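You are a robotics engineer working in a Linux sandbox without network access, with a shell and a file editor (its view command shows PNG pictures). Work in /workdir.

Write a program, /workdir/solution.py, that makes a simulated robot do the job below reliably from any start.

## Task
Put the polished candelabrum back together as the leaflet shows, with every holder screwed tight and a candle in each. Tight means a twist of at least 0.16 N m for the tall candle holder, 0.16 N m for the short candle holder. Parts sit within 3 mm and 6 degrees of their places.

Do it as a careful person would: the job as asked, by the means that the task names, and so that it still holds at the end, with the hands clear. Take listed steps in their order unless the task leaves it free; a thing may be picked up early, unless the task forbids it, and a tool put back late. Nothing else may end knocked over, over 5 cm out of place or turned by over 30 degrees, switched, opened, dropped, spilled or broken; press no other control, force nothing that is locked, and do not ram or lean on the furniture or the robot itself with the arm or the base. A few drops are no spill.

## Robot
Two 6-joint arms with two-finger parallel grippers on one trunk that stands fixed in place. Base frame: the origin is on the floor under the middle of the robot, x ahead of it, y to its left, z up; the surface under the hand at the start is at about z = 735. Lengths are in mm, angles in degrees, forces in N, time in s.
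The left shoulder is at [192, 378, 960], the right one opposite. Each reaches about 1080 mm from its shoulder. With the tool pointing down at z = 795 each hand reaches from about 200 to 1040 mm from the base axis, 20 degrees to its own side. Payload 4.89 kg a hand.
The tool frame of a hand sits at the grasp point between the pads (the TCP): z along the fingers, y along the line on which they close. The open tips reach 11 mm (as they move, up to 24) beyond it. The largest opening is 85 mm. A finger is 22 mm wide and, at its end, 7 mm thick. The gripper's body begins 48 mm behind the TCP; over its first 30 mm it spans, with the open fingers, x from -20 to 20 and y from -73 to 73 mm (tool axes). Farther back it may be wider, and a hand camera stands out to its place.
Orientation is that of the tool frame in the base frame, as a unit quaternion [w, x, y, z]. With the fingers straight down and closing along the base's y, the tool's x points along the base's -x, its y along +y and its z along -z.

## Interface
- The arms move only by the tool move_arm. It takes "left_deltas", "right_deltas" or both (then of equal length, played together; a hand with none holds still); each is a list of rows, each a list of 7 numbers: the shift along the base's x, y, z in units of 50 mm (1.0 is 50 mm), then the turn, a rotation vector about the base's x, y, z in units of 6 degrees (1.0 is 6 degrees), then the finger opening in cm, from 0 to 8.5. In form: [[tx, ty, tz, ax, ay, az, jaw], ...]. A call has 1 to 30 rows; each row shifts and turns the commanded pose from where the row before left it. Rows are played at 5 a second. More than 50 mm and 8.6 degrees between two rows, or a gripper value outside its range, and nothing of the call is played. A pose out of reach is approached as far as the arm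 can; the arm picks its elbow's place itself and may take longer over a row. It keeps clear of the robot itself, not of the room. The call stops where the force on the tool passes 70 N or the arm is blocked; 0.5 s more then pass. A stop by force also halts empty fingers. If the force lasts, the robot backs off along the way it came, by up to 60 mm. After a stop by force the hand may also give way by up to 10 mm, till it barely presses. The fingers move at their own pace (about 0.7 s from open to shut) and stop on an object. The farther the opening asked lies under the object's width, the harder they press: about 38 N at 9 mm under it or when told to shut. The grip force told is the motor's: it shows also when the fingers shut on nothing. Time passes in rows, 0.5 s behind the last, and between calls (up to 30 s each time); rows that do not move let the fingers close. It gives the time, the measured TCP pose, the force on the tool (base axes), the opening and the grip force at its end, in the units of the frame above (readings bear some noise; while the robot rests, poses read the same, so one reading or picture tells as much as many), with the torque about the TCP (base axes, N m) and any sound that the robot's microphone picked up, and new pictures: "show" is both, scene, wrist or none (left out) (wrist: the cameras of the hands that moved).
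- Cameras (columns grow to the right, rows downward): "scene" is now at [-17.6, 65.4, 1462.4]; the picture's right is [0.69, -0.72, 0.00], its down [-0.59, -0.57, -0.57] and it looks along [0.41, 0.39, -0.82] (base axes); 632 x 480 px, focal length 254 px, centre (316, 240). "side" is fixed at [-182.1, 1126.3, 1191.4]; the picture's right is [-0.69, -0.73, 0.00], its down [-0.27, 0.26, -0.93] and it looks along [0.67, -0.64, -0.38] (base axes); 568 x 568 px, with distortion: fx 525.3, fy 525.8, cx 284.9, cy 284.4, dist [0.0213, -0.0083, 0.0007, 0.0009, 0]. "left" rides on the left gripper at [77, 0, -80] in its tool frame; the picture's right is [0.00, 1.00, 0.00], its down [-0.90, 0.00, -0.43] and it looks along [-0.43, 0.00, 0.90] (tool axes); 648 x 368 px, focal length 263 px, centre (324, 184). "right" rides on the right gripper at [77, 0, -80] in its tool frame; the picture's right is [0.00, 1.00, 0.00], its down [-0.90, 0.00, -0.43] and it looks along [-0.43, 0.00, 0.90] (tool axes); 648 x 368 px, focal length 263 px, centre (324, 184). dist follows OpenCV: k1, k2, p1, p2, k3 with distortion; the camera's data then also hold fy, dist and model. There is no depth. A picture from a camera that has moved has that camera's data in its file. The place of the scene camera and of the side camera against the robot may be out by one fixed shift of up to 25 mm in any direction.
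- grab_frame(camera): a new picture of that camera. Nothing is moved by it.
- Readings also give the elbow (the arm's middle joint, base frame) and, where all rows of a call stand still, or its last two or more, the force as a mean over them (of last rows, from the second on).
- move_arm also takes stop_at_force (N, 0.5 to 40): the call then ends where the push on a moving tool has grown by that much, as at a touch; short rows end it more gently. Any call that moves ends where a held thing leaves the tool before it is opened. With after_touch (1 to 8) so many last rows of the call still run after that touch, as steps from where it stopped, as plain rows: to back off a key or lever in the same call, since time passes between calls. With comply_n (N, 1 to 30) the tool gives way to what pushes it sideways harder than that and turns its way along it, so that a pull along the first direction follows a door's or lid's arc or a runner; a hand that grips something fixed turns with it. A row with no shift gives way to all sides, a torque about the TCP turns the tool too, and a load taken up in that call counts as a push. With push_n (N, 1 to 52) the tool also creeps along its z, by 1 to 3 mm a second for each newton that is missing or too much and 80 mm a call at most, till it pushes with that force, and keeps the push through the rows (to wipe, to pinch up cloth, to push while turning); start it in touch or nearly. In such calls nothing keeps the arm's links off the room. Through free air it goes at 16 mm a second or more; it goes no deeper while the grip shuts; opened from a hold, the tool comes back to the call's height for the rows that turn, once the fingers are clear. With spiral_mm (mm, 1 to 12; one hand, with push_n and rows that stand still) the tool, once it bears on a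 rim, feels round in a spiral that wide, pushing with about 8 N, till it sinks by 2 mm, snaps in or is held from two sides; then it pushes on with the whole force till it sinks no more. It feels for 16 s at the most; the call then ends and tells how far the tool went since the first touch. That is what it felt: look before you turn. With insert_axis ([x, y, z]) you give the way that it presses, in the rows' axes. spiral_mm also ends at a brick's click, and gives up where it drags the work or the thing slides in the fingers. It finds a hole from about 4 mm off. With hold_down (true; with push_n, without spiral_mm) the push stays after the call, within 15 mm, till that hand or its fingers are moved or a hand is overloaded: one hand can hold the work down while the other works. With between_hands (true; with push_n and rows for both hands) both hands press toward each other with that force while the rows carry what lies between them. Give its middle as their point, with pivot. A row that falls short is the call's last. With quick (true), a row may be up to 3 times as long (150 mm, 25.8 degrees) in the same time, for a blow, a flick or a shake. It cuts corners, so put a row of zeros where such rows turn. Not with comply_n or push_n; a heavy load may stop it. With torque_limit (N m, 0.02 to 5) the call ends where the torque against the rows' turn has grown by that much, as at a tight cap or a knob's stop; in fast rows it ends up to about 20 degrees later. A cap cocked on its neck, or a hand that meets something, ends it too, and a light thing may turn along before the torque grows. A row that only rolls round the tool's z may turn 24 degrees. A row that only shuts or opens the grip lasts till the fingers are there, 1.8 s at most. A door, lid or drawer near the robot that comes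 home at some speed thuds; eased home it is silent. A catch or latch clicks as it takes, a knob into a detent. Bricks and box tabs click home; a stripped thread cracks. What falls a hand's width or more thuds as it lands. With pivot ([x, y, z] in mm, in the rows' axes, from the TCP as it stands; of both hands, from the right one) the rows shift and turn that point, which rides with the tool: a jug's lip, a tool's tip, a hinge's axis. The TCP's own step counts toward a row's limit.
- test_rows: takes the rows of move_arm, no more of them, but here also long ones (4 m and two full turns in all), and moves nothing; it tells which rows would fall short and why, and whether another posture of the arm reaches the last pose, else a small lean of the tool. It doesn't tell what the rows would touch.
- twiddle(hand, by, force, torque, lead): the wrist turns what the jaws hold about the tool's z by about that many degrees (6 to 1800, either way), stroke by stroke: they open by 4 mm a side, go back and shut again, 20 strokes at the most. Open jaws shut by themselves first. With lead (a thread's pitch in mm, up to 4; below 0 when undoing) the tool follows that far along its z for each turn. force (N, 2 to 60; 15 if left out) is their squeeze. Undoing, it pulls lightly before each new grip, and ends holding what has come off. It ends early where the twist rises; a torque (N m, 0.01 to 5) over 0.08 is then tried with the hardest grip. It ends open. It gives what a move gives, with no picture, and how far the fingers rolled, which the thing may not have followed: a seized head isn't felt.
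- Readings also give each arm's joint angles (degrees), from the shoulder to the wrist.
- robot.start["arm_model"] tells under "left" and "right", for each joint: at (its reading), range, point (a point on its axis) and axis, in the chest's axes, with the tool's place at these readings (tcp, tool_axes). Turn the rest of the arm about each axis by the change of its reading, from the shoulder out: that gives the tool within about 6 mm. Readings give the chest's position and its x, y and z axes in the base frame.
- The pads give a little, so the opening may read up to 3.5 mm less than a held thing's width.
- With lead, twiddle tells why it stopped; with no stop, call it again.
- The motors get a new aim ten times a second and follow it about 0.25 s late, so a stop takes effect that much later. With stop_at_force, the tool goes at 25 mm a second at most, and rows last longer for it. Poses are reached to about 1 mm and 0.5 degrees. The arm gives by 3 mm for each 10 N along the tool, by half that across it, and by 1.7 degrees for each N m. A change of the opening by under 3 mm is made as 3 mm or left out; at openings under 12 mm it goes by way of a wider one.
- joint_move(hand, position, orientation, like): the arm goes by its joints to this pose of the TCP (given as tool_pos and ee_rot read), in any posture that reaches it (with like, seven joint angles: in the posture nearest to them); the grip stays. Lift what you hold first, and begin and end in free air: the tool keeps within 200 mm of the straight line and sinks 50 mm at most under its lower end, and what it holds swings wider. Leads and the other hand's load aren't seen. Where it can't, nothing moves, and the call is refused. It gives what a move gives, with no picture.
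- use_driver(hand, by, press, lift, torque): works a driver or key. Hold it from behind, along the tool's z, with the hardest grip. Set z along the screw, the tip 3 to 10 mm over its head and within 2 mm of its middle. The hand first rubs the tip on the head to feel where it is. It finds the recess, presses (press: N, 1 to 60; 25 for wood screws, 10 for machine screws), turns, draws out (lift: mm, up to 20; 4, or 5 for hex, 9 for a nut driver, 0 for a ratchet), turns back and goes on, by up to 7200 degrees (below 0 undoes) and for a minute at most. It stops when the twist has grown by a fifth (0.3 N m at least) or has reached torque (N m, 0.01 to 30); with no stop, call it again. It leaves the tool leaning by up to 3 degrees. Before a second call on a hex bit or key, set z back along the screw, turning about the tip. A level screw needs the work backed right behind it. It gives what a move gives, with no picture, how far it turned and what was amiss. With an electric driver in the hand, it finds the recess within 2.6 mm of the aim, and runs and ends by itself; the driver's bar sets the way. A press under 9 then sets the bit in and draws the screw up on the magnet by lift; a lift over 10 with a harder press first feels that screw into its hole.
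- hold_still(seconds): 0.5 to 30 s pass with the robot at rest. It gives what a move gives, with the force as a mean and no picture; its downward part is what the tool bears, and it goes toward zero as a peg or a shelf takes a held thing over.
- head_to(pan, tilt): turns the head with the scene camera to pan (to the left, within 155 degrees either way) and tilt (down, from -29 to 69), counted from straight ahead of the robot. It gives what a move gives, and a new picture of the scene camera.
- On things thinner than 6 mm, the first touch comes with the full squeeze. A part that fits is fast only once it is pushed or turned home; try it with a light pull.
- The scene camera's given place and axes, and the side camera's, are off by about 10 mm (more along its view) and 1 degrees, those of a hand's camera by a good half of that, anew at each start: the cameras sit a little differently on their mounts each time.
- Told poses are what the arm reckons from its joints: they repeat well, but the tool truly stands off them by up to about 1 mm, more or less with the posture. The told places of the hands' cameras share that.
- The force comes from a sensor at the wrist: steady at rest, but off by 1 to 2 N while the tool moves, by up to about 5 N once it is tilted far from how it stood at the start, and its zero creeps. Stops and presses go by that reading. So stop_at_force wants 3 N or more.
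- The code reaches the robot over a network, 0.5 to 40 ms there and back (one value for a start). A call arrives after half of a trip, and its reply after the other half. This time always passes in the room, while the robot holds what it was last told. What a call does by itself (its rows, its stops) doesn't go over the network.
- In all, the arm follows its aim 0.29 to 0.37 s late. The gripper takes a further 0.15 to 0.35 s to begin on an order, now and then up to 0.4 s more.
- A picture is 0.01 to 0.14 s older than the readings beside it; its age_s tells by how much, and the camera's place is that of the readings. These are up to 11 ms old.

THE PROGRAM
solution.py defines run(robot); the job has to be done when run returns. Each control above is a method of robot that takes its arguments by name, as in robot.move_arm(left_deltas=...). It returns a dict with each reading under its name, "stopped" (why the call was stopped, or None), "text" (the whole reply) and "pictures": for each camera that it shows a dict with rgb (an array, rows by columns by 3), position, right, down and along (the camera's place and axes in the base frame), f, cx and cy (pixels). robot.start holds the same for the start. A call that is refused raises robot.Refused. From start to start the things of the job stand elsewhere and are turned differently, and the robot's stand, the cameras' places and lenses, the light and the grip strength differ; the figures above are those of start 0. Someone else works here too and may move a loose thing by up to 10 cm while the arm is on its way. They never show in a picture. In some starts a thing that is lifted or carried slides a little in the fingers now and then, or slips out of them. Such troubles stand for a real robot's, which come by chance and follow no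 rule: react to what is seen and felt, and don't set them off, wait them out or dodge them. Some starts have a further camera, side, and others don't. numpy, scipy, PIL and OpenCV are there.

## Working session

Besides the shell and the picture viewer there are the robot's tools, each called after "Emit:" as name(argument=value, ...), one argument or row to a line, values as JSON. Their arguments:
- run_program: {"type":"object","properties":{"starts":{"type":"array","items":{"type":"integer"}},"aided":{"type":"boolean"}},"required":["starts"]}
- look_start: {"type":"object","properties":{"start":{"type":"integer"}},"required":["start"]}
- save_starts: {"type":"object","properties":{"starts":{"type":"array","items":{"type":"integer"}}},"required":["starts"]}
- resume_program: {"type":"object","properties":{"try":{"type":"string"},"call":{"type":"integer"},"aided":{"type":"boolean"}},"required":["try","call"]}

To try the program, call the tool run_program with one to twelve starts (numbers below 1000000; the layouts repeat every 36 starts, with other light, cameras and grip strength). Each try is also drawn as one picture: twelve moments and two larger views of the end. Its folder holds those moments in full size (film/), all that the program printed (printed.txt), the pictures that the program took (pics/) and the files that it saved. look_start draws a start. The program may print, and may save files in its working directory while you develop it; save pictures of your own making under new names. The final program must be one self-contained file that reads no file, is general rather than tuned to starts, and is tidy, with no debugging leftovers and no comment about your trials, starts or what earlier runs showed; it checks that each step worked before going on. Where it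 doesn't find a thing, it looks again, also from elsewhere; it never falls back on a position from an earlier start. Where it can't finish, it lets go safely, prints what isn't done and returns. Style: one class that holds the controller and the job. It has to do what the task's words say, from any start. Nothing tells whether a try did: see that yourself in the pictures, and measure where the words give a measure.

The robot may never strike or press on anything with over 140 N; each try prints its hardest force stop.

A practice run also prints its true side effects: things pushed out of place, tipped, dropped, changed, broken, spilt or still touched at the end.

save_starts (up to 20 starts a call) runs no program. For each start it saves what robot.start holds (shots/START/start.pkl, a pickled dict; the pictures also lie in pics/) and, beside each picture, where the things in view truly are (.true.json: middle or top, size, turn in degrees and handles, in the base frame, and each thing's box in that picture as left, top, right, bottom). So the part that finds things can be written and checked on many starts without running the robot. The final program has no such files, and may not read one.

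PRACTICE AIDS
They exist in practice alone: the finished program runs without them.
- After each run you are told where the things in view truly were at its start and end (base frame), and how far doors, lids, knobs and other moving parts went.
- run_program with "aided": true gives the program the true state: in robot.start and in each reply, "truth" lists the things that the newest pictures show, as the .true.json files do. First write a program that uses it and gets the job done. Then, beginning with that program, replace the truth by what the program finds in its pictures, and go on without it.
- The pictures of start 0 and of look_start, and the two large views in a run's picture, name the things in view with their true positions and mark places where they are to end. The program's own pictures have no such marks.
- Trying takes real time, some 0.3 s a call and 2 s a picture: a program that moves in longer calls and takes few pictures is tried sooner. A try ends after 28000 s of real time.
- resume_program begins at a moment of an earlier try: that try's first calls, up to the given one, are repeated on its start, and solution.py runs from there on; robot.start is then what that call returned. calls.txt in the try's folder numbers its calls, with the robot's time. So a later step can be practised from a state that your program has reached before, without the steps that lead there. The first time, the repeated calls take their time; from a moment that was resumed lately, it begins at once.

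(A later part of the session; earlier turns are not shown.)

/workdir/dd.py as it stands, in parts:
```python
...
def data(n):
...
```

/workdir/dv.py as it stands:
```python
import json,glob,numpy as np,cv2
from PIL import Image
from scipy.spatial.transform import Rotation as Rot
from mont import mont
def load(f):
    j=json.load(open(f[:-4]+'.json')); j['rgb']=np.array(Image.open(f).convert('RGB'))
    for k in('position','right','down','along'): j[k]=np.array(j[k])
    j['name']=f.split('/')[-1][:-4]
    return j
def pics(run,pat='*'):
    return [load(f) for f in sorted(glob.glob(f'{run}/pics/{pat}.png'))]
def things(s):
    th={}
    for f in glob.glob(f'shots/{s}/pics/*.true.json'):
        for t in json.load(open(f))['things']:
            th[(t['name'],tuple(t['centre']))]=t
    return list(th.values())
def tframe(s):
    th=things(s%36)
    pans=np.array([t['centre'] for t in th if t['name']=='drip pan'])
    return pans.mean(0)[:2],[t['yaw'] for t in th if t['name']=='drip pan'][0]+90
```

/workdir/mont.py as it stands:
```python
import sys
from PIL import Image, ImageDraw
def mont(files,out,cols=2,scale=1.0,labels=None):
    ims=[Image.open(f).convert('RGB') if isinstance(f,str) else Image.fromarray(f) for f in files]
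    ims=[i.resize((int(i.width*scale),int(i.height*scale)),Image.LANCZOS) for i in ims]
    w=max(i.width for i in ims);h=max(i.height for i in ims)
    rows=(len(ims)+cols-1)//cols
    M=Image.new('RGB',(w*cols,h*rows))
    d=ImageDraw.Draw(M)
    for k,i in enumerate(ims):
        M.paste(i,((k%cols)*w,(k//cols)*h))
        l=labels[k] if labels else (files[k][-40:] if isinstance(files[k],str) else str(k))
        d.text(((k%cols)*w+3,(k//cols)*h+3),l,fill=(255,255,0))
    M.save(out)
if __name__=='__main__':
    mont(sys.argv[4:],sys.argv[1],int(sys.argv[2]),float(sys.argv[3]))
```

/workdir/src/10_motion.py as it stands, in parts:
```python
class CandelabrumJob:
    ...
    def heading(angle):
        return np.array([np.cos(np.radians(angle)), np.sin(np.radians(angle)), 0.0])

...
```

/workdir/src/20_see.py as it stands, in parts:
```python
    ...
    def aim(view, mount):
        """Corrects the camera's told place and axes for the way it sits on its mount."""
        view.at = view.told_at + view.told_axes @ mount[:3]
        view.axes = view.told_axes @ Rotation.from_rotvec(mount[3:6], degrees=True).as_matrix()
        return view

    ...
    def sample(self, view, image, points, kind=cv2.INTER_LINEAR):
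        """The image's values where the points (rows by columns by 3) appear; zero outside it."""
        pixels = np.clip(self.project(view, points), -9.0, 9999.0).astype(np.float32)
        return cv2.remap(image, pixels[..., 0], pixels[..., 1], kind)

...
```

Emit:
run_program(
  starts=[7,14,17,22,31,20,23,1,12,33],
  aided=true,
)

```text
start 7: the program ran to its end; ended at 113 s after 73 calls; force stops 0; side effects: none; picture: runs/016_start7/film.png
truly, at the start (base frame, mm): fluted column middle [732.0, 297.0, 764.0], turned -170.0 degrees; round collar middle [771.0, 226.0, 745.0], turned 173.0 degrees; candelabrum branch middle [640.0, 580.0, 766.0], turned -128.0 degrees; drip pan middle [435.0, 162.0, 758.0], turned -90.0 degrees; drip pan middle [435.0, 77.0, 758.0], turned -90.0 degrees; drip pan middle [520.0, 162.0, 758.0], turned -90.0 degrees; drip pan middle [520.0, 77.0, 758.0], turned -90.0 degrees; ivory candle middle [650.0, 247.0, 793.0], turned -90.0 degrees; ivory candle middle [650.0, 187.0, 793.0], turned -90.0 degrees; ivory candle middle [650.0, 127.0, 793.0], turned -90.0 degrees; ivory candle middle [650.0, 67.0, 793.0], turned -90.0 degrees; ivory candle middle [650.0, 7.0, 793.0], turned -90.0 degrees; tall candle holder middle [730.0, 362.0, 752.0], turned -59.0 degrees; short candle holder middle [435.0, 537.0, 762.0], turned 0.0 degrees; short candle holder middle [441.0, 621.0, 758.0], turned -128.0 degrees; short candle holder middle [400.0, 725.0, 758.0], turned -175.0 degrees
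truly, at the end (base frame, mm): fluted column middle [732.0, 297.0, 764.0], turned -170.0 degrees; round collar middle [771.0, 226.0, 745.0], turned 173.0 degrees; candelabrum branch middle [640.0, 580.0, 766.0], turned -128.0 degrees; drip pan middle [435.0, 162.0, 758.0], turned -90.0 degrees; drip pan middle [435.0, 77.0, 758.0], turned -90.0 degrees; drip pan middle [520.0, 162.0, 758.0], turned -90.0 degrees; drip pan middle [520.0, 77.0, 758.0], turned -90.0 degrees; ivory candle middle [650.0, 247.0, 793.0], turned -90.0 degrees; ivory candle middle [650.0, 187.0, 793.0], turned -90.0 degrees; ivory candle middle [650.0, 127.0, 793.0], turned -90.0 degrees; ivory candle middle [650.0, 67.0, 793.0], turned -90.0 degrees; ivory candle middle [650.0, 7.0, 793.0], turned -90.0 degrees; tall candle holder middle [730.0, 362.0, 752.0], turned -59.0 degrees; short candle holder middle [435.0, 537.0, 762.0], turned 0.0 degrees; short candle holder middle [441.0, 621.0, 758.0], turned -128.0 degrees; short candle holder middle [400.0, 725.0, 758.0], turned -175.0 degrees
[7] 0.61
[19] mount [-3.8  -7.42  3.51 -0.11  0.4  -0.66] pairs 6 n 354 res 0.12
[38] mount [ -4.44   4.07 -20.45   0.34   0.25  -0.89] pairs 6 n 244 res 0.2

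start 14: the program ran to its end; ended at 114 s after 74 calls; force stops 0; side effects: none; picture: runs/016_start14/film.png
truly, at the start (base frame, mm): fluted column middle [487.0, 320.0, 772.0], turned 20.0 degrees; round collar middle [276.0, 432.0, 748.0], turned -135.0 degrees; candelabrum branch middle [563.0, 715.0, 766.0], turned 16.0 degrees; drip pan middle [335.0, 262.0, 758.0], turned -90.0 degrees; drip pan middle [335.0, 177.0, 758.0], turned -90.0 degrees; drip pan middle [420.0, 262.0, 758.0], turned -90.0 degrees; drip pan middle [420.0, 177.0, 758.0], turned -90.0 degrees; ivory candle middle [550.0, 347.0, 793.0], turned -90.0 degrees; ivory candle middle [550.0, 287.0, 793.0], turned -90.0 degrees; ivory candle middle [550.0, 227.0, 793.0], turned -90.0 degrees; ivory candle middle [550.0, 167.0, 793.0], turned -90.0 degrees; ivory candle middle [550.0, 107.0, 793.0], turned -90.0 degrees; tall candle holder middle [660.0, 330.0, 749.0], turned -29.0 degrees; short candle holder middle [387.0, 689.0, 758.0], turned 132.0 degrees; short candle holder middle [318.0, 692.0, 758.0], turned 162.0 degrees; short candle holder middle [336.0, 818.0, 758.0], turned -29.0 degrees
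truly, at the end (base frame, mm): fluted column middle [487.0, 320.0, 772.0], turned 20.0 degrees; round collar middle [276.0, 432.0, 748.0], turned -135.0 degrees; candelabrum branch middle [563.0, 715.0, 766.0], turned 16.0 degrees; drip pan middle [335.0, 262.0, 758.0], turned -90.0 degrees; drip pan middle [335.0, 177.0, 758.0], turned -90.0 degrees; drip pan middle [420.0, 262.0, 758.0], turned -90.0 degrees; drip pan middle [420.0, 177.0, 758.0], turned -90.0 degrees; ivory candle middle [550.0, 347.0, 793.0], turned -90.0 degrees; ivory candle middle [550.0, 287.0, 793.0], turned -90.0 degrees; ivory candle middle [550.0, 227.0, 793.0], turned -90.0 degrees; ivory candle middle [550.0, 167.0, 793.0], turned -90.0 degrees; ivory candle middle [550.0, 107.0, 793.0], turned -90.0 degrees; tall candle holder middle [660.0, 330.0, 749.0], turned -29.0 degrees; short candle holder middle [387.0, 689.0, 758.0], turned 132.0 degrees; short candle holder middle [318.0, 692.0, 758.0], turned 162.0 degrees; short candle holder middle [336.0, 818.0, 758.0], turned -29.0 degrees
[7] 0.36
[22] mount [ 1.96  0.1  -9.21  0.2  -0.15  0.38] pairs 6 n 376 res 0.18
[41] mount [ 2.24  1.75 17.12 -0.74 -0.18  0.49] pairs 6 n 328 res 0.15

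start 17: the program ran to its end; ended at 123 s after 75 calls; force stops 0; side effects: none; picture: runs/016_start17/film.png
truly, at the start (base frame, mm): fluted column middle [496.0, 534.0, 772.0], turned 5.0 degrees; round collar middle [547.0, 399.0, 753.0], turned 178.0 degrees; candelabrum branch middle [485.0, 723.0, 766.0], turned -66.0 degrees; drip pan middle [285.0, 262.0, 758.0], turned -90.0 degrees; drip pan middle [285.0, 177.0, 758.0], turned -90.0 degrees; drip pan middle [370.0, 262.0, 758.0], turned -90.0 degrees; drip pan middle [370.0, 177.0, 758.0], turned -90.0 degrees; ivory candle middle [500.0, 347.0, 793.0], turned -90.0 degrees; ivory candle middle [500.0, 287.0, 793.0], turned -90.0 degrees; ivory candle middle [500.0, 227.0, 793.0], turned -90.0 degrees; ivory candle middle [500.0, 167.0, 793.0], turned -90.0 degrees; ivory candle middle [500.0, 107.0, 793.0], turned -90.0 degrees; tall candle holder middle [602.0, 386.0, 749.0], turned 162.0 degrees; short candle holder middle [271.0, 658.0, 758.0], turned 136.0 degrees; short candle holder middle [285.0, 712.0, 762.0], turned 0.0 degrees; short candle holder middle [320.0, 811.0, 758.0], turned -80.0 degrees
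truly, at the end (base frame, mm): fluted column middle [496.0, 534.0, 772.0], turned 5.0 degrees; round collar middle [547.0, 399.0, 753.0], turned 178.0 degrees; candelabrum branch middle [485.0, 723.0, 766.0], turned -66.0 degrees; drip pan middle [285.0, 262.0, 758.0], turned -90.0 degrees; drip pan middle [285.0, 177.0, 758.0], turned -90.0 degrees; drip pan middle [370.0, 262.0, 758.0], turned -90.0 degrees; drip pan middle [370.0, 177.0, 758.0], turned -90.0 degrees; ivory candle middle [500.0, 347.0, 793.0], turned -90.0 degrees; ivory candle middle [500.0, 287.0, 793.0], turned -90.0 degrees; ivory candle middle [500.0, 227.0, 793.0], turned -90.0 degrees; ivory candle middle [500.0, 167.0, 793.0], turned -90.0 degrees; ivory candle middle [500.0, 107.0, 793.0], turned -90.0 degrees; tall candle holder middle [602.0, 386.0, 749.0], turned 162.0 degrees; short candle holder middle [271.0, 658.0, 758.0], turned 136.0 degrees; short candle holder middle [285.0, 712.0, 762.0], turned 0.0 degrees; short candle holder middle [320.0, 811.0, 758.0], turned -80.0 degrees
[7] 0.36
[22] mount [  3.04  -2.31 -13.16  -0.55   0.16   0.13] pairs 6 n 393 res 0.14
[39] mount [ 0.69  2.87 -9.88 -0.17  0.01 -0.3 ] pairs 6 n 629 res 0.14

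start 22: the program ran to its end; ended at 118 s after 73 calls; force stops 0; side effects: none; picture: runs/016_start22/film.png
truly, at the start (base frame, mm): fluted column middle [749.0, 385.0, 754.0], turned -67.0 degrees; round collar middle [419.0, 361.0, 753.0], turned 178.0 degrees; candelabrum branch middle [601.0, 609.0, 766.0], turned -17.0 degrees; drip pan middle [435.0, 162.0, 758.0], turned -90.0 degrees; drip pan middle [435.0, 77.0, 758.0], turned -90.0 degrees; drip pan middle [520.0, 162.0, 758.0], turned -90.0 degrees; drip pan middle [520.0, 77.0, 758.0], turned -90.0 degrees; ivory candle middle [650.0, 247.0, 793.0], turned -90.0 degrees; ivory candle middle [650.0, 187.0, 793.0], turned -90.0 degrees; ivory candle middle [650.0, 127.0, 793.0], turned -90.0 degrees; ivory candle middle [650.0, 67.0, 793.0], turned -90.0 degrees; ivory candle middle [650.0, 7.0, 793.0], turned -90.0 degrees; tall candle holder middle [527.0, 219.0, 757.0], turned -61.0 degrees; short candle holder middle [412.0, 498.0, 758.0], turned 120.0 degrees; short candle holder middle [435.0, 612.0, 762.0], turned 0.0 degrees; short candle holder middle [426.0, 735.0, 758.0], turned 100.0 degrees
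truly, at the end (base frame, mm): fluted column middle [749.0, 385.0, 754.0], turned -67.0 degrees; round collar middle [419.0, 361.0, 753.0], turned 178.0 degrees; candelabrum branch middle [601.0, 609.0, 766.0], turned -17.0 degrees; drip pan middle [435.0, 162.0, 758.0], turned -90.0 degrees; drip pan middle [435.0, 77.0, 758.0], turned -90.0 degrees; drip pan middle [520.0, 162.0, 758.0], turned -90.0 degrees; drip pan middle [520.0, 77.0, 758.0], turned -90.0 degrees; ivory candle middle [650.0, 247.0, 793.0], turned -90.0 degrees; ivory candle middle [650.0, 187.0, 793.0], turned -90.0 degrees; ivory candle middle [650.0, 127.0, 793.0], turned -90.0 degrees; ivory candle middle [650.0, 67.0, 793.0], turned -90.0 degrees; ivory candle middle [650.0, 7.0, 793.0], turned -90.0 degrees; tall candle holder middle [527.0, 219.0, 757.0], turned -61.0 degrees; short candle holder middle [412.0, 498.0, 758.0], turned 120.0 degrees; short candle holder middle [435.0, 612.0, 762.0], turned 0.0 degrees; short candle holder middle [426.0, 735.0, 758.0], turned 100.0 degrees
[7] 0.51
[20] mount [  0.11   1.83 -16.51  -0.19   0.59  -0.89] pairs 6 n 357 res 0.16
[39] mount [ 0.48 -0.66 -3.8   0.04  0.59  0.06] pairs 6 n 303 res 0.17

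start 31: the program ran to its end; ended at 139 s after 77 calls; force stops 0; side effects: none; picture: runs/016_start31/film.png
truly, at the start (base frame, mm): fluted column middle [440.0, 364.0, 772.0], turned 156.0 degrees; round collar middle [439.0, 217.0, 753.0], turned 52.0 degrees; candelabrum branch middle [530.0, 762.0, 766.0], turned 88.0 degrees; drip pan middle [285.0, 312.0, 758.0], turned -90.0 degrees; drip pan middle [285.0, 227.0, 758.0], turned -90.0 degrees; drip pan middle [370.0, 312.0, 758.0], turned -90.0 degrees; drip pan middle [370.0, 227.0, 758.0], turned -90.0 degrees; ivory candle middle [500.0, 397.0, 793.0], turned -90.0 degrees; ivory candle middle [500.0, 337.0, 793.0], turned -90.0 degrees; ivory candle middle [500.0, 277.0, 793.0], turned -90.0 degrees; ivory candle middle [500.0, 217.0, 793.0], turned -90.0 degrees; ivory candle middle [500.0, 157.0, 793.0], turned -90.0 degrees; tall candle holder middle [547.0, 201.0, 756.0], turned 63.0 degrees; short candle holder middle [258.0, 694.0, 758.0], turned 118.0 degrees; short candle holder middle [285.0, 762.0, 762.0], turned 0.0 degrees; short candle holder middle [327.0, 816.0, 758.0], turned 179.0 degrees
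truly, at the end (base frame, mm): fluted column middle [440.0, 364.0, 772.0], turned 156.0 degrees; round collar middle [439.0, 217.0, 753.0], turned 52.0 degrees; candelabrum branch middle [530.0, 762.0, 766.0], turned 88.0 degrees; drip pan middle [285.0, 312.0, 758.0], turned -90.0 degrees; drip pan middle [285.0, 227.0, 758.0], turned -90.0 degrees; drip pan middle [370.0, 312.0, 758.0], turned -90.0 degrees; drip pan middle [370.0, 227.0, 758.0], turned -90.0 degrees; ivory candle middle [500.0, 397.0, 793.0], turned -90.0 degrees; ivory candle middle [500.0, 337.0, 793.0], turned -90.0 degrees; ivory candle middle [500.0, 277.0, 793.0], turned -90.0 degrees; ivory candle middle [500.0, 217.0, 793.0], turned -90.0 degrees; ivory candle middle [500.0, 157.0, 793.0], turned -90.0 degrees; tall candle holder middle [547.0, 201.0, 756.0], turned 63.0 degrees; short candle holder middle [258.0, 694.0, 758.0], turned 118.0 degrees; short candle holder middle [285.0, 762.0, 762.0], turned 0.0 degrees; short candle holder middle [327.0, 816.0, 758.0], turned 179.0 degrees
[6] 0.29
[22] mount [ -0.56  -0.62 -14.39  -0.19  -0.34   1.14] pairs 6 n 316 res 0.13
[41] mount [-3.89  2.1  -3.95  0.02  0.3  -0.44] pairs 6 n 722 res 0.1

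start 20: the program ran to its end; ended at 148 s after 78 calls; force stops 0; side effects: none; picture: runs/016_start20/film.png
truly, at the start (base frame, mm): fluted column middle [584.0, 85.0, 772.0], turned 24.0 degrees; round collar middle [545.0, -228.0, 753.0], turned 113.0 degrees; candelabrum branch middle [982.0, 127.0, 766.0], turned -113.0 degrees; drip pan middle [493.0, -52.0, 758.0], turned -135.0 degrees; drip pan middle [433.0, -112.0, 758.0], turned -135.0 degrees; drip pan middle [553.0, -112.0, 758.0], turned -135.0 degrees; drip pan middle [493.0, -172.0, 758.0], turned -135.0 degrees; ivory candle middle [705.0, -144.0, 793.0], turned -135.0 degrees; ivory candle middle [663.0, -186.0, 793.0], turned -135.0 degrees; ivory candle middle [620.0, -228.0, 793.0], turned -135.0 degrees; ivory candle middle [578.0, -271.0, 793.0], turned -135.0 degrees; ivory candle middle [535.0, -313.0, 793.0], turned -135.0 degrees; tall candle holder middle [624.0, -78.0, 757.0], turned -171.0 degrees; short candle holder middle [712.0, 219.0, 758.0], turned 127.0 degrees; short candle holder middle [779.0, 264.0, 758.0], turned 171.0 degrees; short candle holder middle [844.0, 322.0, 758.0], turned 53.0 degrees
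truly, at the end (base frame, mm): fluted column middle [584.0, 85.0, 772.0], turned 24.0 degrees; round collar middle [545.0, -228.0, 753.0], turned 113.0 degrees; candelabrum branch middle [982.0, 127.0, 766.0], turned -113.0 degrees; drip pan middle [493.0, -52.0, 758.0], turned -135.0 degrees; drip pan middle [433.0, -112.0, 758.0], turned -135.0 degrees; drip pan middle [553.0, -112.0, 758.0], turned -135.0 degrees; drip pan middle [493.0, -172.0, 758.0], turned -135.0 degrees; ivory candle middle [705.0, -144.0, 793.0], turned -135.0 degrees; ivory candle middle [663.0, -186.0, 793.0], turned -135.0 degrees; ivory candle middle [620.0, -228.0, 793.0], turned -135.0 degrees; ivory candle middle [578.0, -271.0, 793.0], turned -135.0 degrees; ivory candle middle [535.0, -313.0, 793.0], turned -135.0 degrees; tall candle holder middle [624.0, -78.0, 757.0], turned -171.0 degrees; short candle holder middle [712.0, 219.0, 758.0], turned 127.0 degrees; short candle holder middle [779.0, 264.0, 758.0], turned 171.0 degrees; short candle holder middle [844.0, 322.0, 758.0], turned 53.0 degrees
[7] 0.56
[20] mount [ 2.8  -2.46 12.22 -0.48 -0.51 -0.25] pairs 6 n 331 res 0.14
[39] mount [-0.54 -4.78  5.57 -0.07  0.47 -0.17] pairs 6 n 294 res 0.17

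start 23: the program ran to its end; ended at 164 s after 81 calls; force stops 0; side effects: none; picture: runs/016_start23/film.png
truly, at the start (base frame, mm): fluted column middle [765.0, 70.0, 772.0], turned 135.0 degrees; round collar middle [486.0, 31.0, 745.0], turned -149.0 degrees; candelabrum branch middle [974.0, 139.0, 766.0], turned -116.0 degrees; drip pan middle [493.0, -51.0, 758.0], turned -135.0 degrees; drip pan middle [433.0, -112.0, 758.0], turned -135.0 degrees; drip pan middle [553.0, -112.0, 758.0], turned -135.0 degrees; drip pan middle [493.0, -172.0, 758.0], turned -135.0 degrees; ivory candle middle [705.0, -143.0, 793.0], turned -135.0 degrees; ivory candle middle [663.0, -186.0, 793.0], turned -135.0 degrees; ivory candle middle [620.0, -228.0, 793.0], turned -135.0 degrees; ivory candle middle [578.0, -271.0, 793.0], turned -135.0 degrees; ivory candle middle [535.0, -313.0, 793.0], turned -135.0 degrees; tall candle holder middle [779.0, -173.0, 752.0], turned -29.0 degrees; short candle holder middle [758.0, 214.0, 762.0], turned -45.0 degrees; short candle holder middle [811.0, 267.0, 762.0], turned -45.0 degrees; short candle holder middle [839.0, 326.0, 758.0], turned -26.0 degrees
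truly, at the end (base frame, mm): fluted column middle [765.0, 70.0, 772.0], turned 135.0 degrees; round collar middle [486.0, 31.0, 745.0], turned -149.0 degrees; candelabrum branch middle [974.0, 139.0, 766.0], turned -116.0 degrees; drip pan middle [493.0, -51.0, 758.0], turned -135.0 degrees; drip pan middle [433.0, -112.0, 758.0], turned -135.0 degrees; drip pan middle [553.0, -112.0, 758.0], turned -135.0 degrees; drip pan middle [493.0, -172.0, 758.0], turned -135.0 degrees; ivory candle middle [705.0, -143.0, 793.0], turned -135.0 degrees; ivory candle middle [663.0, -186.0, 793.0], turned -135.0 degrees; ivory candle middle [620.0, -228.0, 793.0], turned -135.0 degrees; ivory candle middle [578.0, -271.0, 793.0], turned -135.0 degrees; ivory candle middle [535.0, -313.0, 793.0], turned -135.0 degrees; tall candle holder middle [779.0, -173.0, 752.0], turned -29.0 degrees; short candle holder middle [758.0, 214.0, 762.0], turned -45.0 degrees; short candle holder middle [811.0, 267.0, 762.0], turned -45.0 degrees; short candle holder middle [839.0, 326.0, 758.0], turned -26.0 degrees
[7] 0.59
[20] mount [ 7.25 -3.82 -3.54 -0.36  0.46  0.94] pairs 6 n 409 res 0.21
[38] mount [ 8.2  -2.21 -9.94 -0.1   0.3  -0.22] pairs 6 n 314 res 0.17

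start 1: the program ran to its end; ended at 154 s after 76 calls; force stops 0; side effects: none; picture: runs/016_start1/film.png
truly, at the start (base frame, mm): fluted column middle [691.0, -73.0, 772.0], turned 75.0 degrees; round collar middle [863.0, -12.0, 753.0], turned -29.0 degrees; candelabrum branch middle [1002.0, 161.0, 766.0], turned -90.0 degrees; drip pan middle [564.0, -52.0, 758.0], turned -135.0 degrees; drip pan middle [503.0, -112.0, 758.0], turned -135.0 degrees; drip pan middle [624.0, -112.0, 758.0], turned -135.0 degrees; drip pan middle [564.0, -172.0, 758.0], turned -135.0 degrees; ivory candle middle [776.0, -144.0, 793.0], turned -135.0 degrees; ivory candle middle [733.0, -186.0, 793.0], turned -135.0 degrees; ivory candle middle [691.0, -228.0, 793.0], turned -135.0 degrees; ivory candle middle [648.0, -271.0, 793.0], turned -135.0 degrees; ivory candle middle [606.0, -313.0, 793.0], turned -135.0 degrees; tall candle holder middle [735.0, 172.0, 756.0], turned -141.0 degrees; short candle holder middle [829.0, 214.0, 762.0], turned -45.0 degrees; short candle holder middle [882.0, 267.0, 762.0], turned -45.0 degrees; short candle holder middle [947.0, 374.0, 758.0], turned 34.0 degrees
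truly, at the end (base frame, mm): fluted column middle [691.0, -73.0, 772.0], turned 75.0 degrees; round collar middle [863.0, -12.0, 753.0], turned -29.0 degrees; candelabrum branch middle [1002.0, 161.0, 766.0], turned -90.0 degrees; drip pan middle [564.0, -52.0, 758.0], turned -135.0 degrees; drip pan middle [503.0, -112.0, 758.0], turned -135.0 degrees; drip pan middle [624.0, -112.0, 758.0], turned -135.0 degrees; drip pan middle [564.0, -172.0, 758.0], turned -135.0 degrees; ivory candle middle [776.0, -144.0, 793.0], turned -135.0 degrees; ivory candle middle [733.0, -186.0, 793.0], turned -135.0 degrees; ivory candle middle [691.0, -228.0, 793.0], turned -135.0 degrees; ivory candle middle [648.0, -271.0, 793.0], turned -135.0 degrees; ivory candle middle [606.0, -313.0, 793.0], turned -135.0 degrees; tall candle holder middle [735.0, 172.0, 756.0], turned -141.0 degrees; short candle holder middle [829.0, 214.0, 762.0], turned -45.0 degrees; short candle holder middle [882.0, 267.0, 762.0], turned -45.0 degrees; short candle holder middle [947.0, 374.0, 758.0], turned 34.0 degrees
[7] 0.55
[19] mount [ 2.39  2.08 -4.33 -0.16  0.77 -0.71] pairs 6 n 400 res 0.08
[38] mount [-3.820e+00 -5.100e-01  1.125e+01  7.100e-01 -1.000e-02 -5.100e-01] pairs 6 n 238 res 0.14
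[68] no survey view 120 300

start 12: the program ran to its end; ended at 178 s after 81 calls; force stops 0; side effects: none; picture: runs/016_start12/film.png
truly, at the start (base frame, mm): fluted column middle [638.0, 44.0, 764.0], turned 9.0 degrees; round collar middle [720.0, 71.0, 753.0], turned 158.0 degrees; candelabrum branch middle [1008.0, 125.0, 766.0], turned 44.0 degrees; drip pan middle [599.0, -87.0, 758.0], turned -135.0 degrees; drip pan middle [539.0, -147.0, 758.0], turned -135.0 degrees; drip pan middle [659.0, -147.0, 758.0], turned -135.0 degrees; drip pan middle [599.0, -207.0, 758.0], turned -135.0 degrees; ivory candle middle [811.0, -179.0, 793.0], turned -135.0 degrees; ivory candle middle [769.0, -221.0, 793.0], turned -135.0 degrees; ivory candle middle [726.0, -263.0, 793.0], turned -135.0 degrees; ivory candle middle [684.0, -306.0, 793.0], turned -135.0 degrees; ivory candle middle [641.0, -348.0, 793.0], turned -135.0 degrees; tall candle holder middle [1023.0, -132.0, 749.0], turned 170.0 degrees; short candle holder middle [866.0, 217.0, 758.0], turned 127.0 degrees; short candle holder middle [1019.0, 323.0, 755.0], turned 61.0 degrees; short candle holder middle [970.0, 285.0, 762.0], turned -45.0 degrees
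truly, at the end (base frame, mm): fluted column middle [638.0, 44.0, 764.0], turned 9.0 degrees; round collar middle [720.0, 71.0, 753.0], turned 158.0 degrees; candelabrum branch middle [1008.0, 125.0, 766.0], turned 44.0 degrees; drip pan middle [599.0, -87.0, 758.0], turned -135.0 degrees; drip pan middle [539.0, -147.0, 758.0], turned -135.0 degrees; drip pan middle [659.0, -147.0, 758.0], turned -135.0 degrees; drip pan middle [599.0, -207.0, 758.0], turned -135.0 degrees; ivory candle middle [811.0, -179.0, 793.0], turned -135.0 degrees; ivory candle middle [769.0, -221.0, 793.0], turned -135.0 degrees; ivory candle middle [726.0, -263.0, 793.0], turned -135.0 degrees; ivory candle middle [684.0, -306.0, 793.0], turned -135.0 degrees; ivory candle middle [641.0, -348.0, 793.0], turned -135.0 degrees; tall candle holder middle [1023.0, -132.0, 749.0], turned 170.0 degrees; short candle holder middle [866.0, 217.0, 758.0], turned 127.0 degrees; short candle holder middle [1019.0, 323.0, 755.0], turned 61.0 degrees; short candle holder middle [970.0, 285.0, 762.0], turned -45.0 degrees
[7] 0.53
[20] mount [-2.42 -3.69 -0.9  -0.36 -0.43 -0.12] pairs 6 n 424 res 0.1
[38] mount [-4.43  1.35  0.19  0.16 -0.43 -0.1 ] pairs 6 n 343 res 0.11
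[69] no survey view 120 300

start 33: the program ran to its end; ended at 163 s after 80 calls; force stops 0; side effects: none; picture: runs/016_start33/film.png
truly, at the start (base frame, mm): fluted column middle [574.0, -66.0, 772.0], turned 164.0 degrees; round collar middle [833.0, -120.0, 753.0], turned 54.0 degrees; candelabrum branch middle [989.0, 23.0, 766.0], turned 139.0 degrees; drip pan middle [493.0, -193.0, 758.0], turned -135.0 degrees; drip pan middle [433.0, -253.0, 758.0], turned -135.0 degrees; drip pan middle [553.0, -253.0, 758.0], turned -135.0 degrees; drip pan middle [493.0, -313.0, 758.0], turned -135.0 degrees; ivory candle middle [705.0, -285.0, 793.0], turned -135.0 degrees; ivory candle middle [663.0, -327.0, 793.0], turned -135.0 degrees; ivory candle middle [620.0, -370.0, 793.0], turned -135.0 degrees; ivory candle middle [578.0, -412.0, 793.0], turned -135.0 degrees; ivory candle middle [535.0, -454.0, 793.0], turned -135.0 degrees; tall candle holder middle [587.0, -321.0, 757.0], turned -33.0 degrees; short candle holder middle [758.0, 72.0, 762.0], turned -45.0 degrees; short candle holder middle [811.0, 125.0, 762.0], turned -45.0 degrees; short candle holder middle [864.0, 179.0, 762.0], turned -45.0 degrees
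truly, at the end (base frame, mm): fluted column middle [574.0, -66.0, 772.0], turned 164.0 degrees; round collar middle [833.0, -120.0, 753.0], turned 54.0 degrees; candelabrum branch middle [989.0, 23.0, 766.0], turned 139.0 degrees; drip pan middle [493.0, -193.0, 758.0], turned -135.0 degrees; drip pan middle [433.0, -253.0, 758.0], turned -135.0 degrees; drip pan middle [553.0, -253.0, 758.0], turned -135.0 degrees; drip pan middle [493.0, -313.0, 758.0], turned -135.0 degrees; ivory candle middle [705.0, -285.0, 793.0], turned -135.0 degrees; ivory candle middle [663.0, -327.0, 793.0], turned -135.0 degrees; ivory candle middle [620.0, -370.0, 793.0], turned -135.0 degrees; ivory candle middle [578.0, -412.0, 793.0], turned -135.0 degrees; ivory candle middle [535.0, -454.0, 793.0], turned -135.0 degrees; tall candle holder middle [587.0, -321.0, 757.0], turned -33.0 degrees; short candle holder middle [758.0, 72.0, 762.0], turned -45.0 degrees; short candle holder middle [811.0, 125.0, 762.0], turned -45.0 degrees; short candle holder middle [864.0, 179.0, 762.0], turned -45.0 degrees
[7] 0.58
[19] mount [ 3.81 -2.55  8.36  0.29 -0.61  0.8 ] pairs 6 n 370 res 0.14
[38] mount [ 0.4   1.8   9.46 -0.07 -0.55  0.42] pairs 6 n 338 res 0.16
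[67] no survey view 120 300
```

```bash
cd /workdir; cat > t5.py <<'EOF'
from dd import *
def face(J,v,c,up,half=36,ppm=7):
    n=v.at-c; n/=np.linalg.norm(n); up=up-n*(up@n); up/=np.linalg.norm(up); r=np.cross(up,n)
    g=np.arange(-half*ppm,half*ppm)/ppm
    im=J.sample(v,v.rgb,c-g[:,None,None]*up+g[None,:,None]*r,cv2.INTER_CUBIC).copy()
    for k in range(-30,31,10):
        p=int((k+half)*ppm); col=(0,255,255) if k==0 else (0,255,0)
        im[p,::4]=col; im[::4,p]=col
    return im
if __name__=='__main__':
  ims=[];L=[]
  for n,name in ((22,'column'),(22,'tall'),(22,'collar'),(7,'collar'),(20,'tall'),(20,'short')):
    J,V=data(n)
    for t,v in [(t,v) for t,v in V['close'] if name in t['name']][:2]:
        ims.append(face(J,v,np.array(t['centre']),J.heading(J.mat.yaw))); L.append(f"{n} {name} {t['tilt']} {t['yaw']} {(v.at-t['centre']).round()}")
  mont(ims,'v/a.png',4,.75,L)
EOF
python3 t5.py
```

```text
(no output)
```

View /workdir/v/a.png

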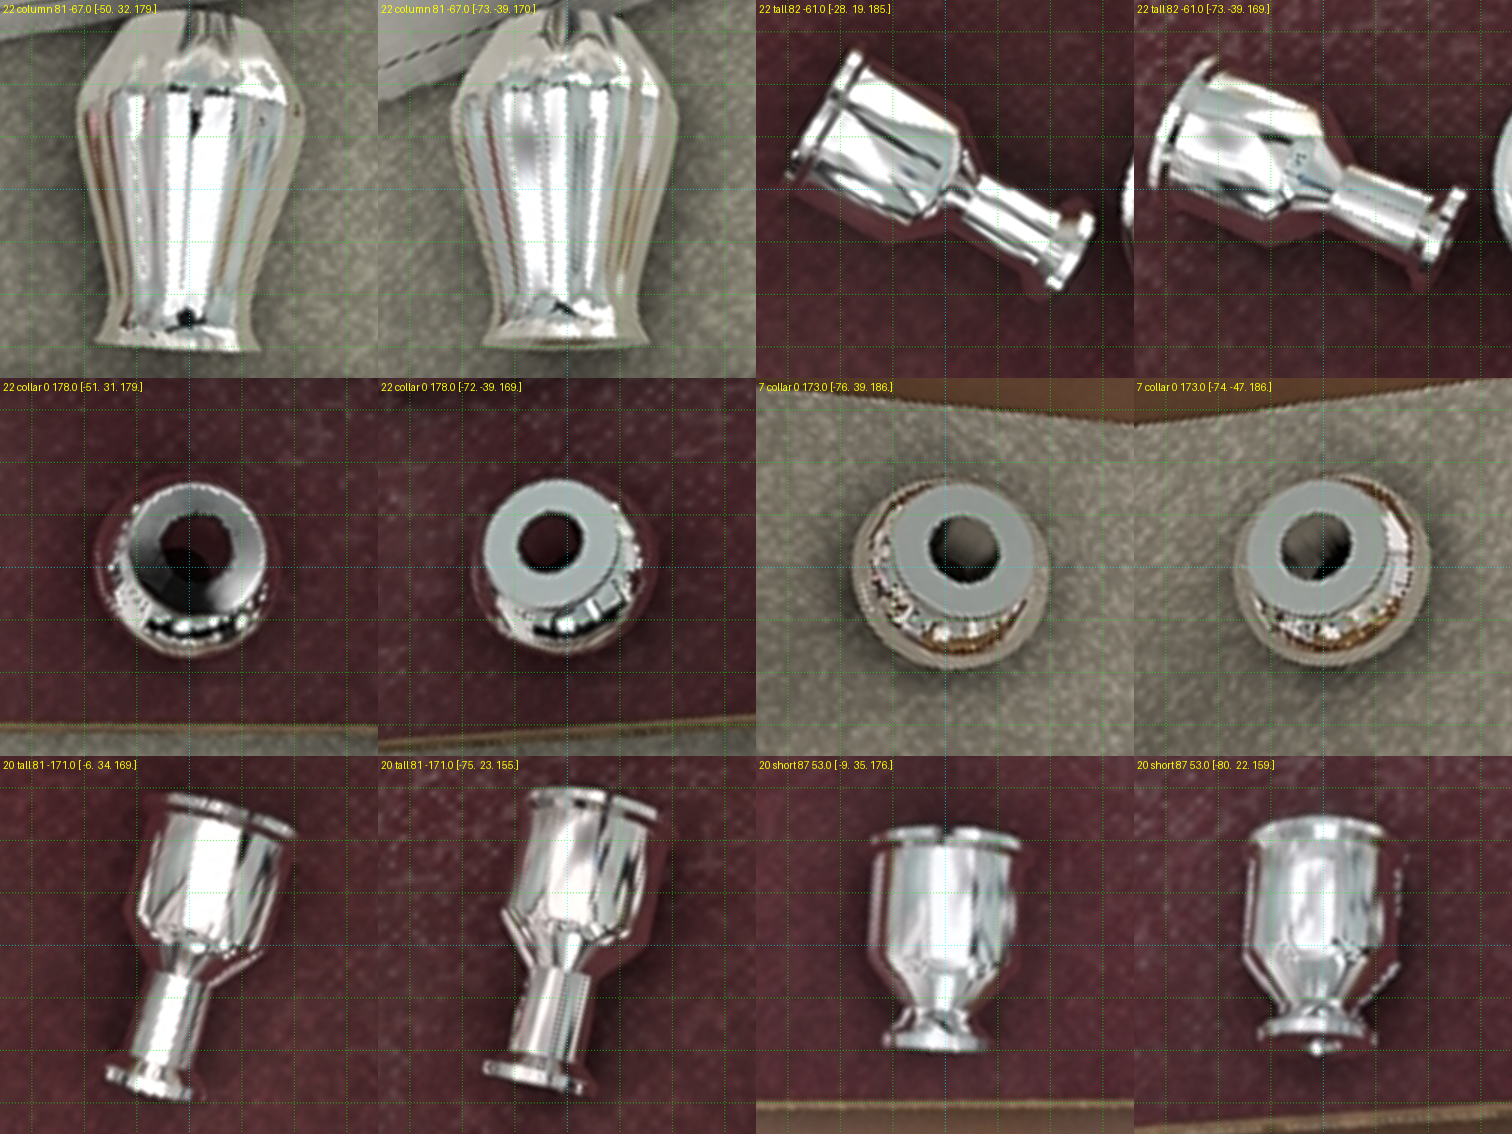

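```bash
cd /workdir; cat > t6.py <<'EOF'
from t5 import *
from dv import pics
J,V=data(22)
ims=[]
def mk(p):
    R=np.stack([p['right'],p['down'],p['along']],1)
    v=SimpleNamespace(rgb=p['rgb'],focal=p['f'],middle=np.array([p['cx'],p['cy']])-.5,told_at=p['position'],told_axes=R,opening=None)
    return J.aim(v,np.array([-0.84,-3.82,6.8,-0.07,0.21,-0.3]) if 'right' in p['name'] else np.array([2.3,-3.2,2.4,-0.77,0,0.35]))
P=pics('runs/007_start5','*right'); v=mk(P[-1])
g=lambda a,b,ppm:np.arange(a*ppm,b*ppm)/ppm
pts=np.array([675,-53.5,0])+g(735,900,6)[::-1,None,None]*S.UP+g(-115,115,6)[None,:,None]*np.array([0,-1,0])
im=J.sample(v,v.rgb,pts,cv2.INTER_CUBIC).copy()
im[::60,::4]=(0,255,0); im[::4,30::60]=(0,255,0); im[:,690]=(0,255,255)
mont([im],'v/a.png',1,1,['top z=900, grid 10'])
EOF
python3 t6.py
```

```text
(no output)
```

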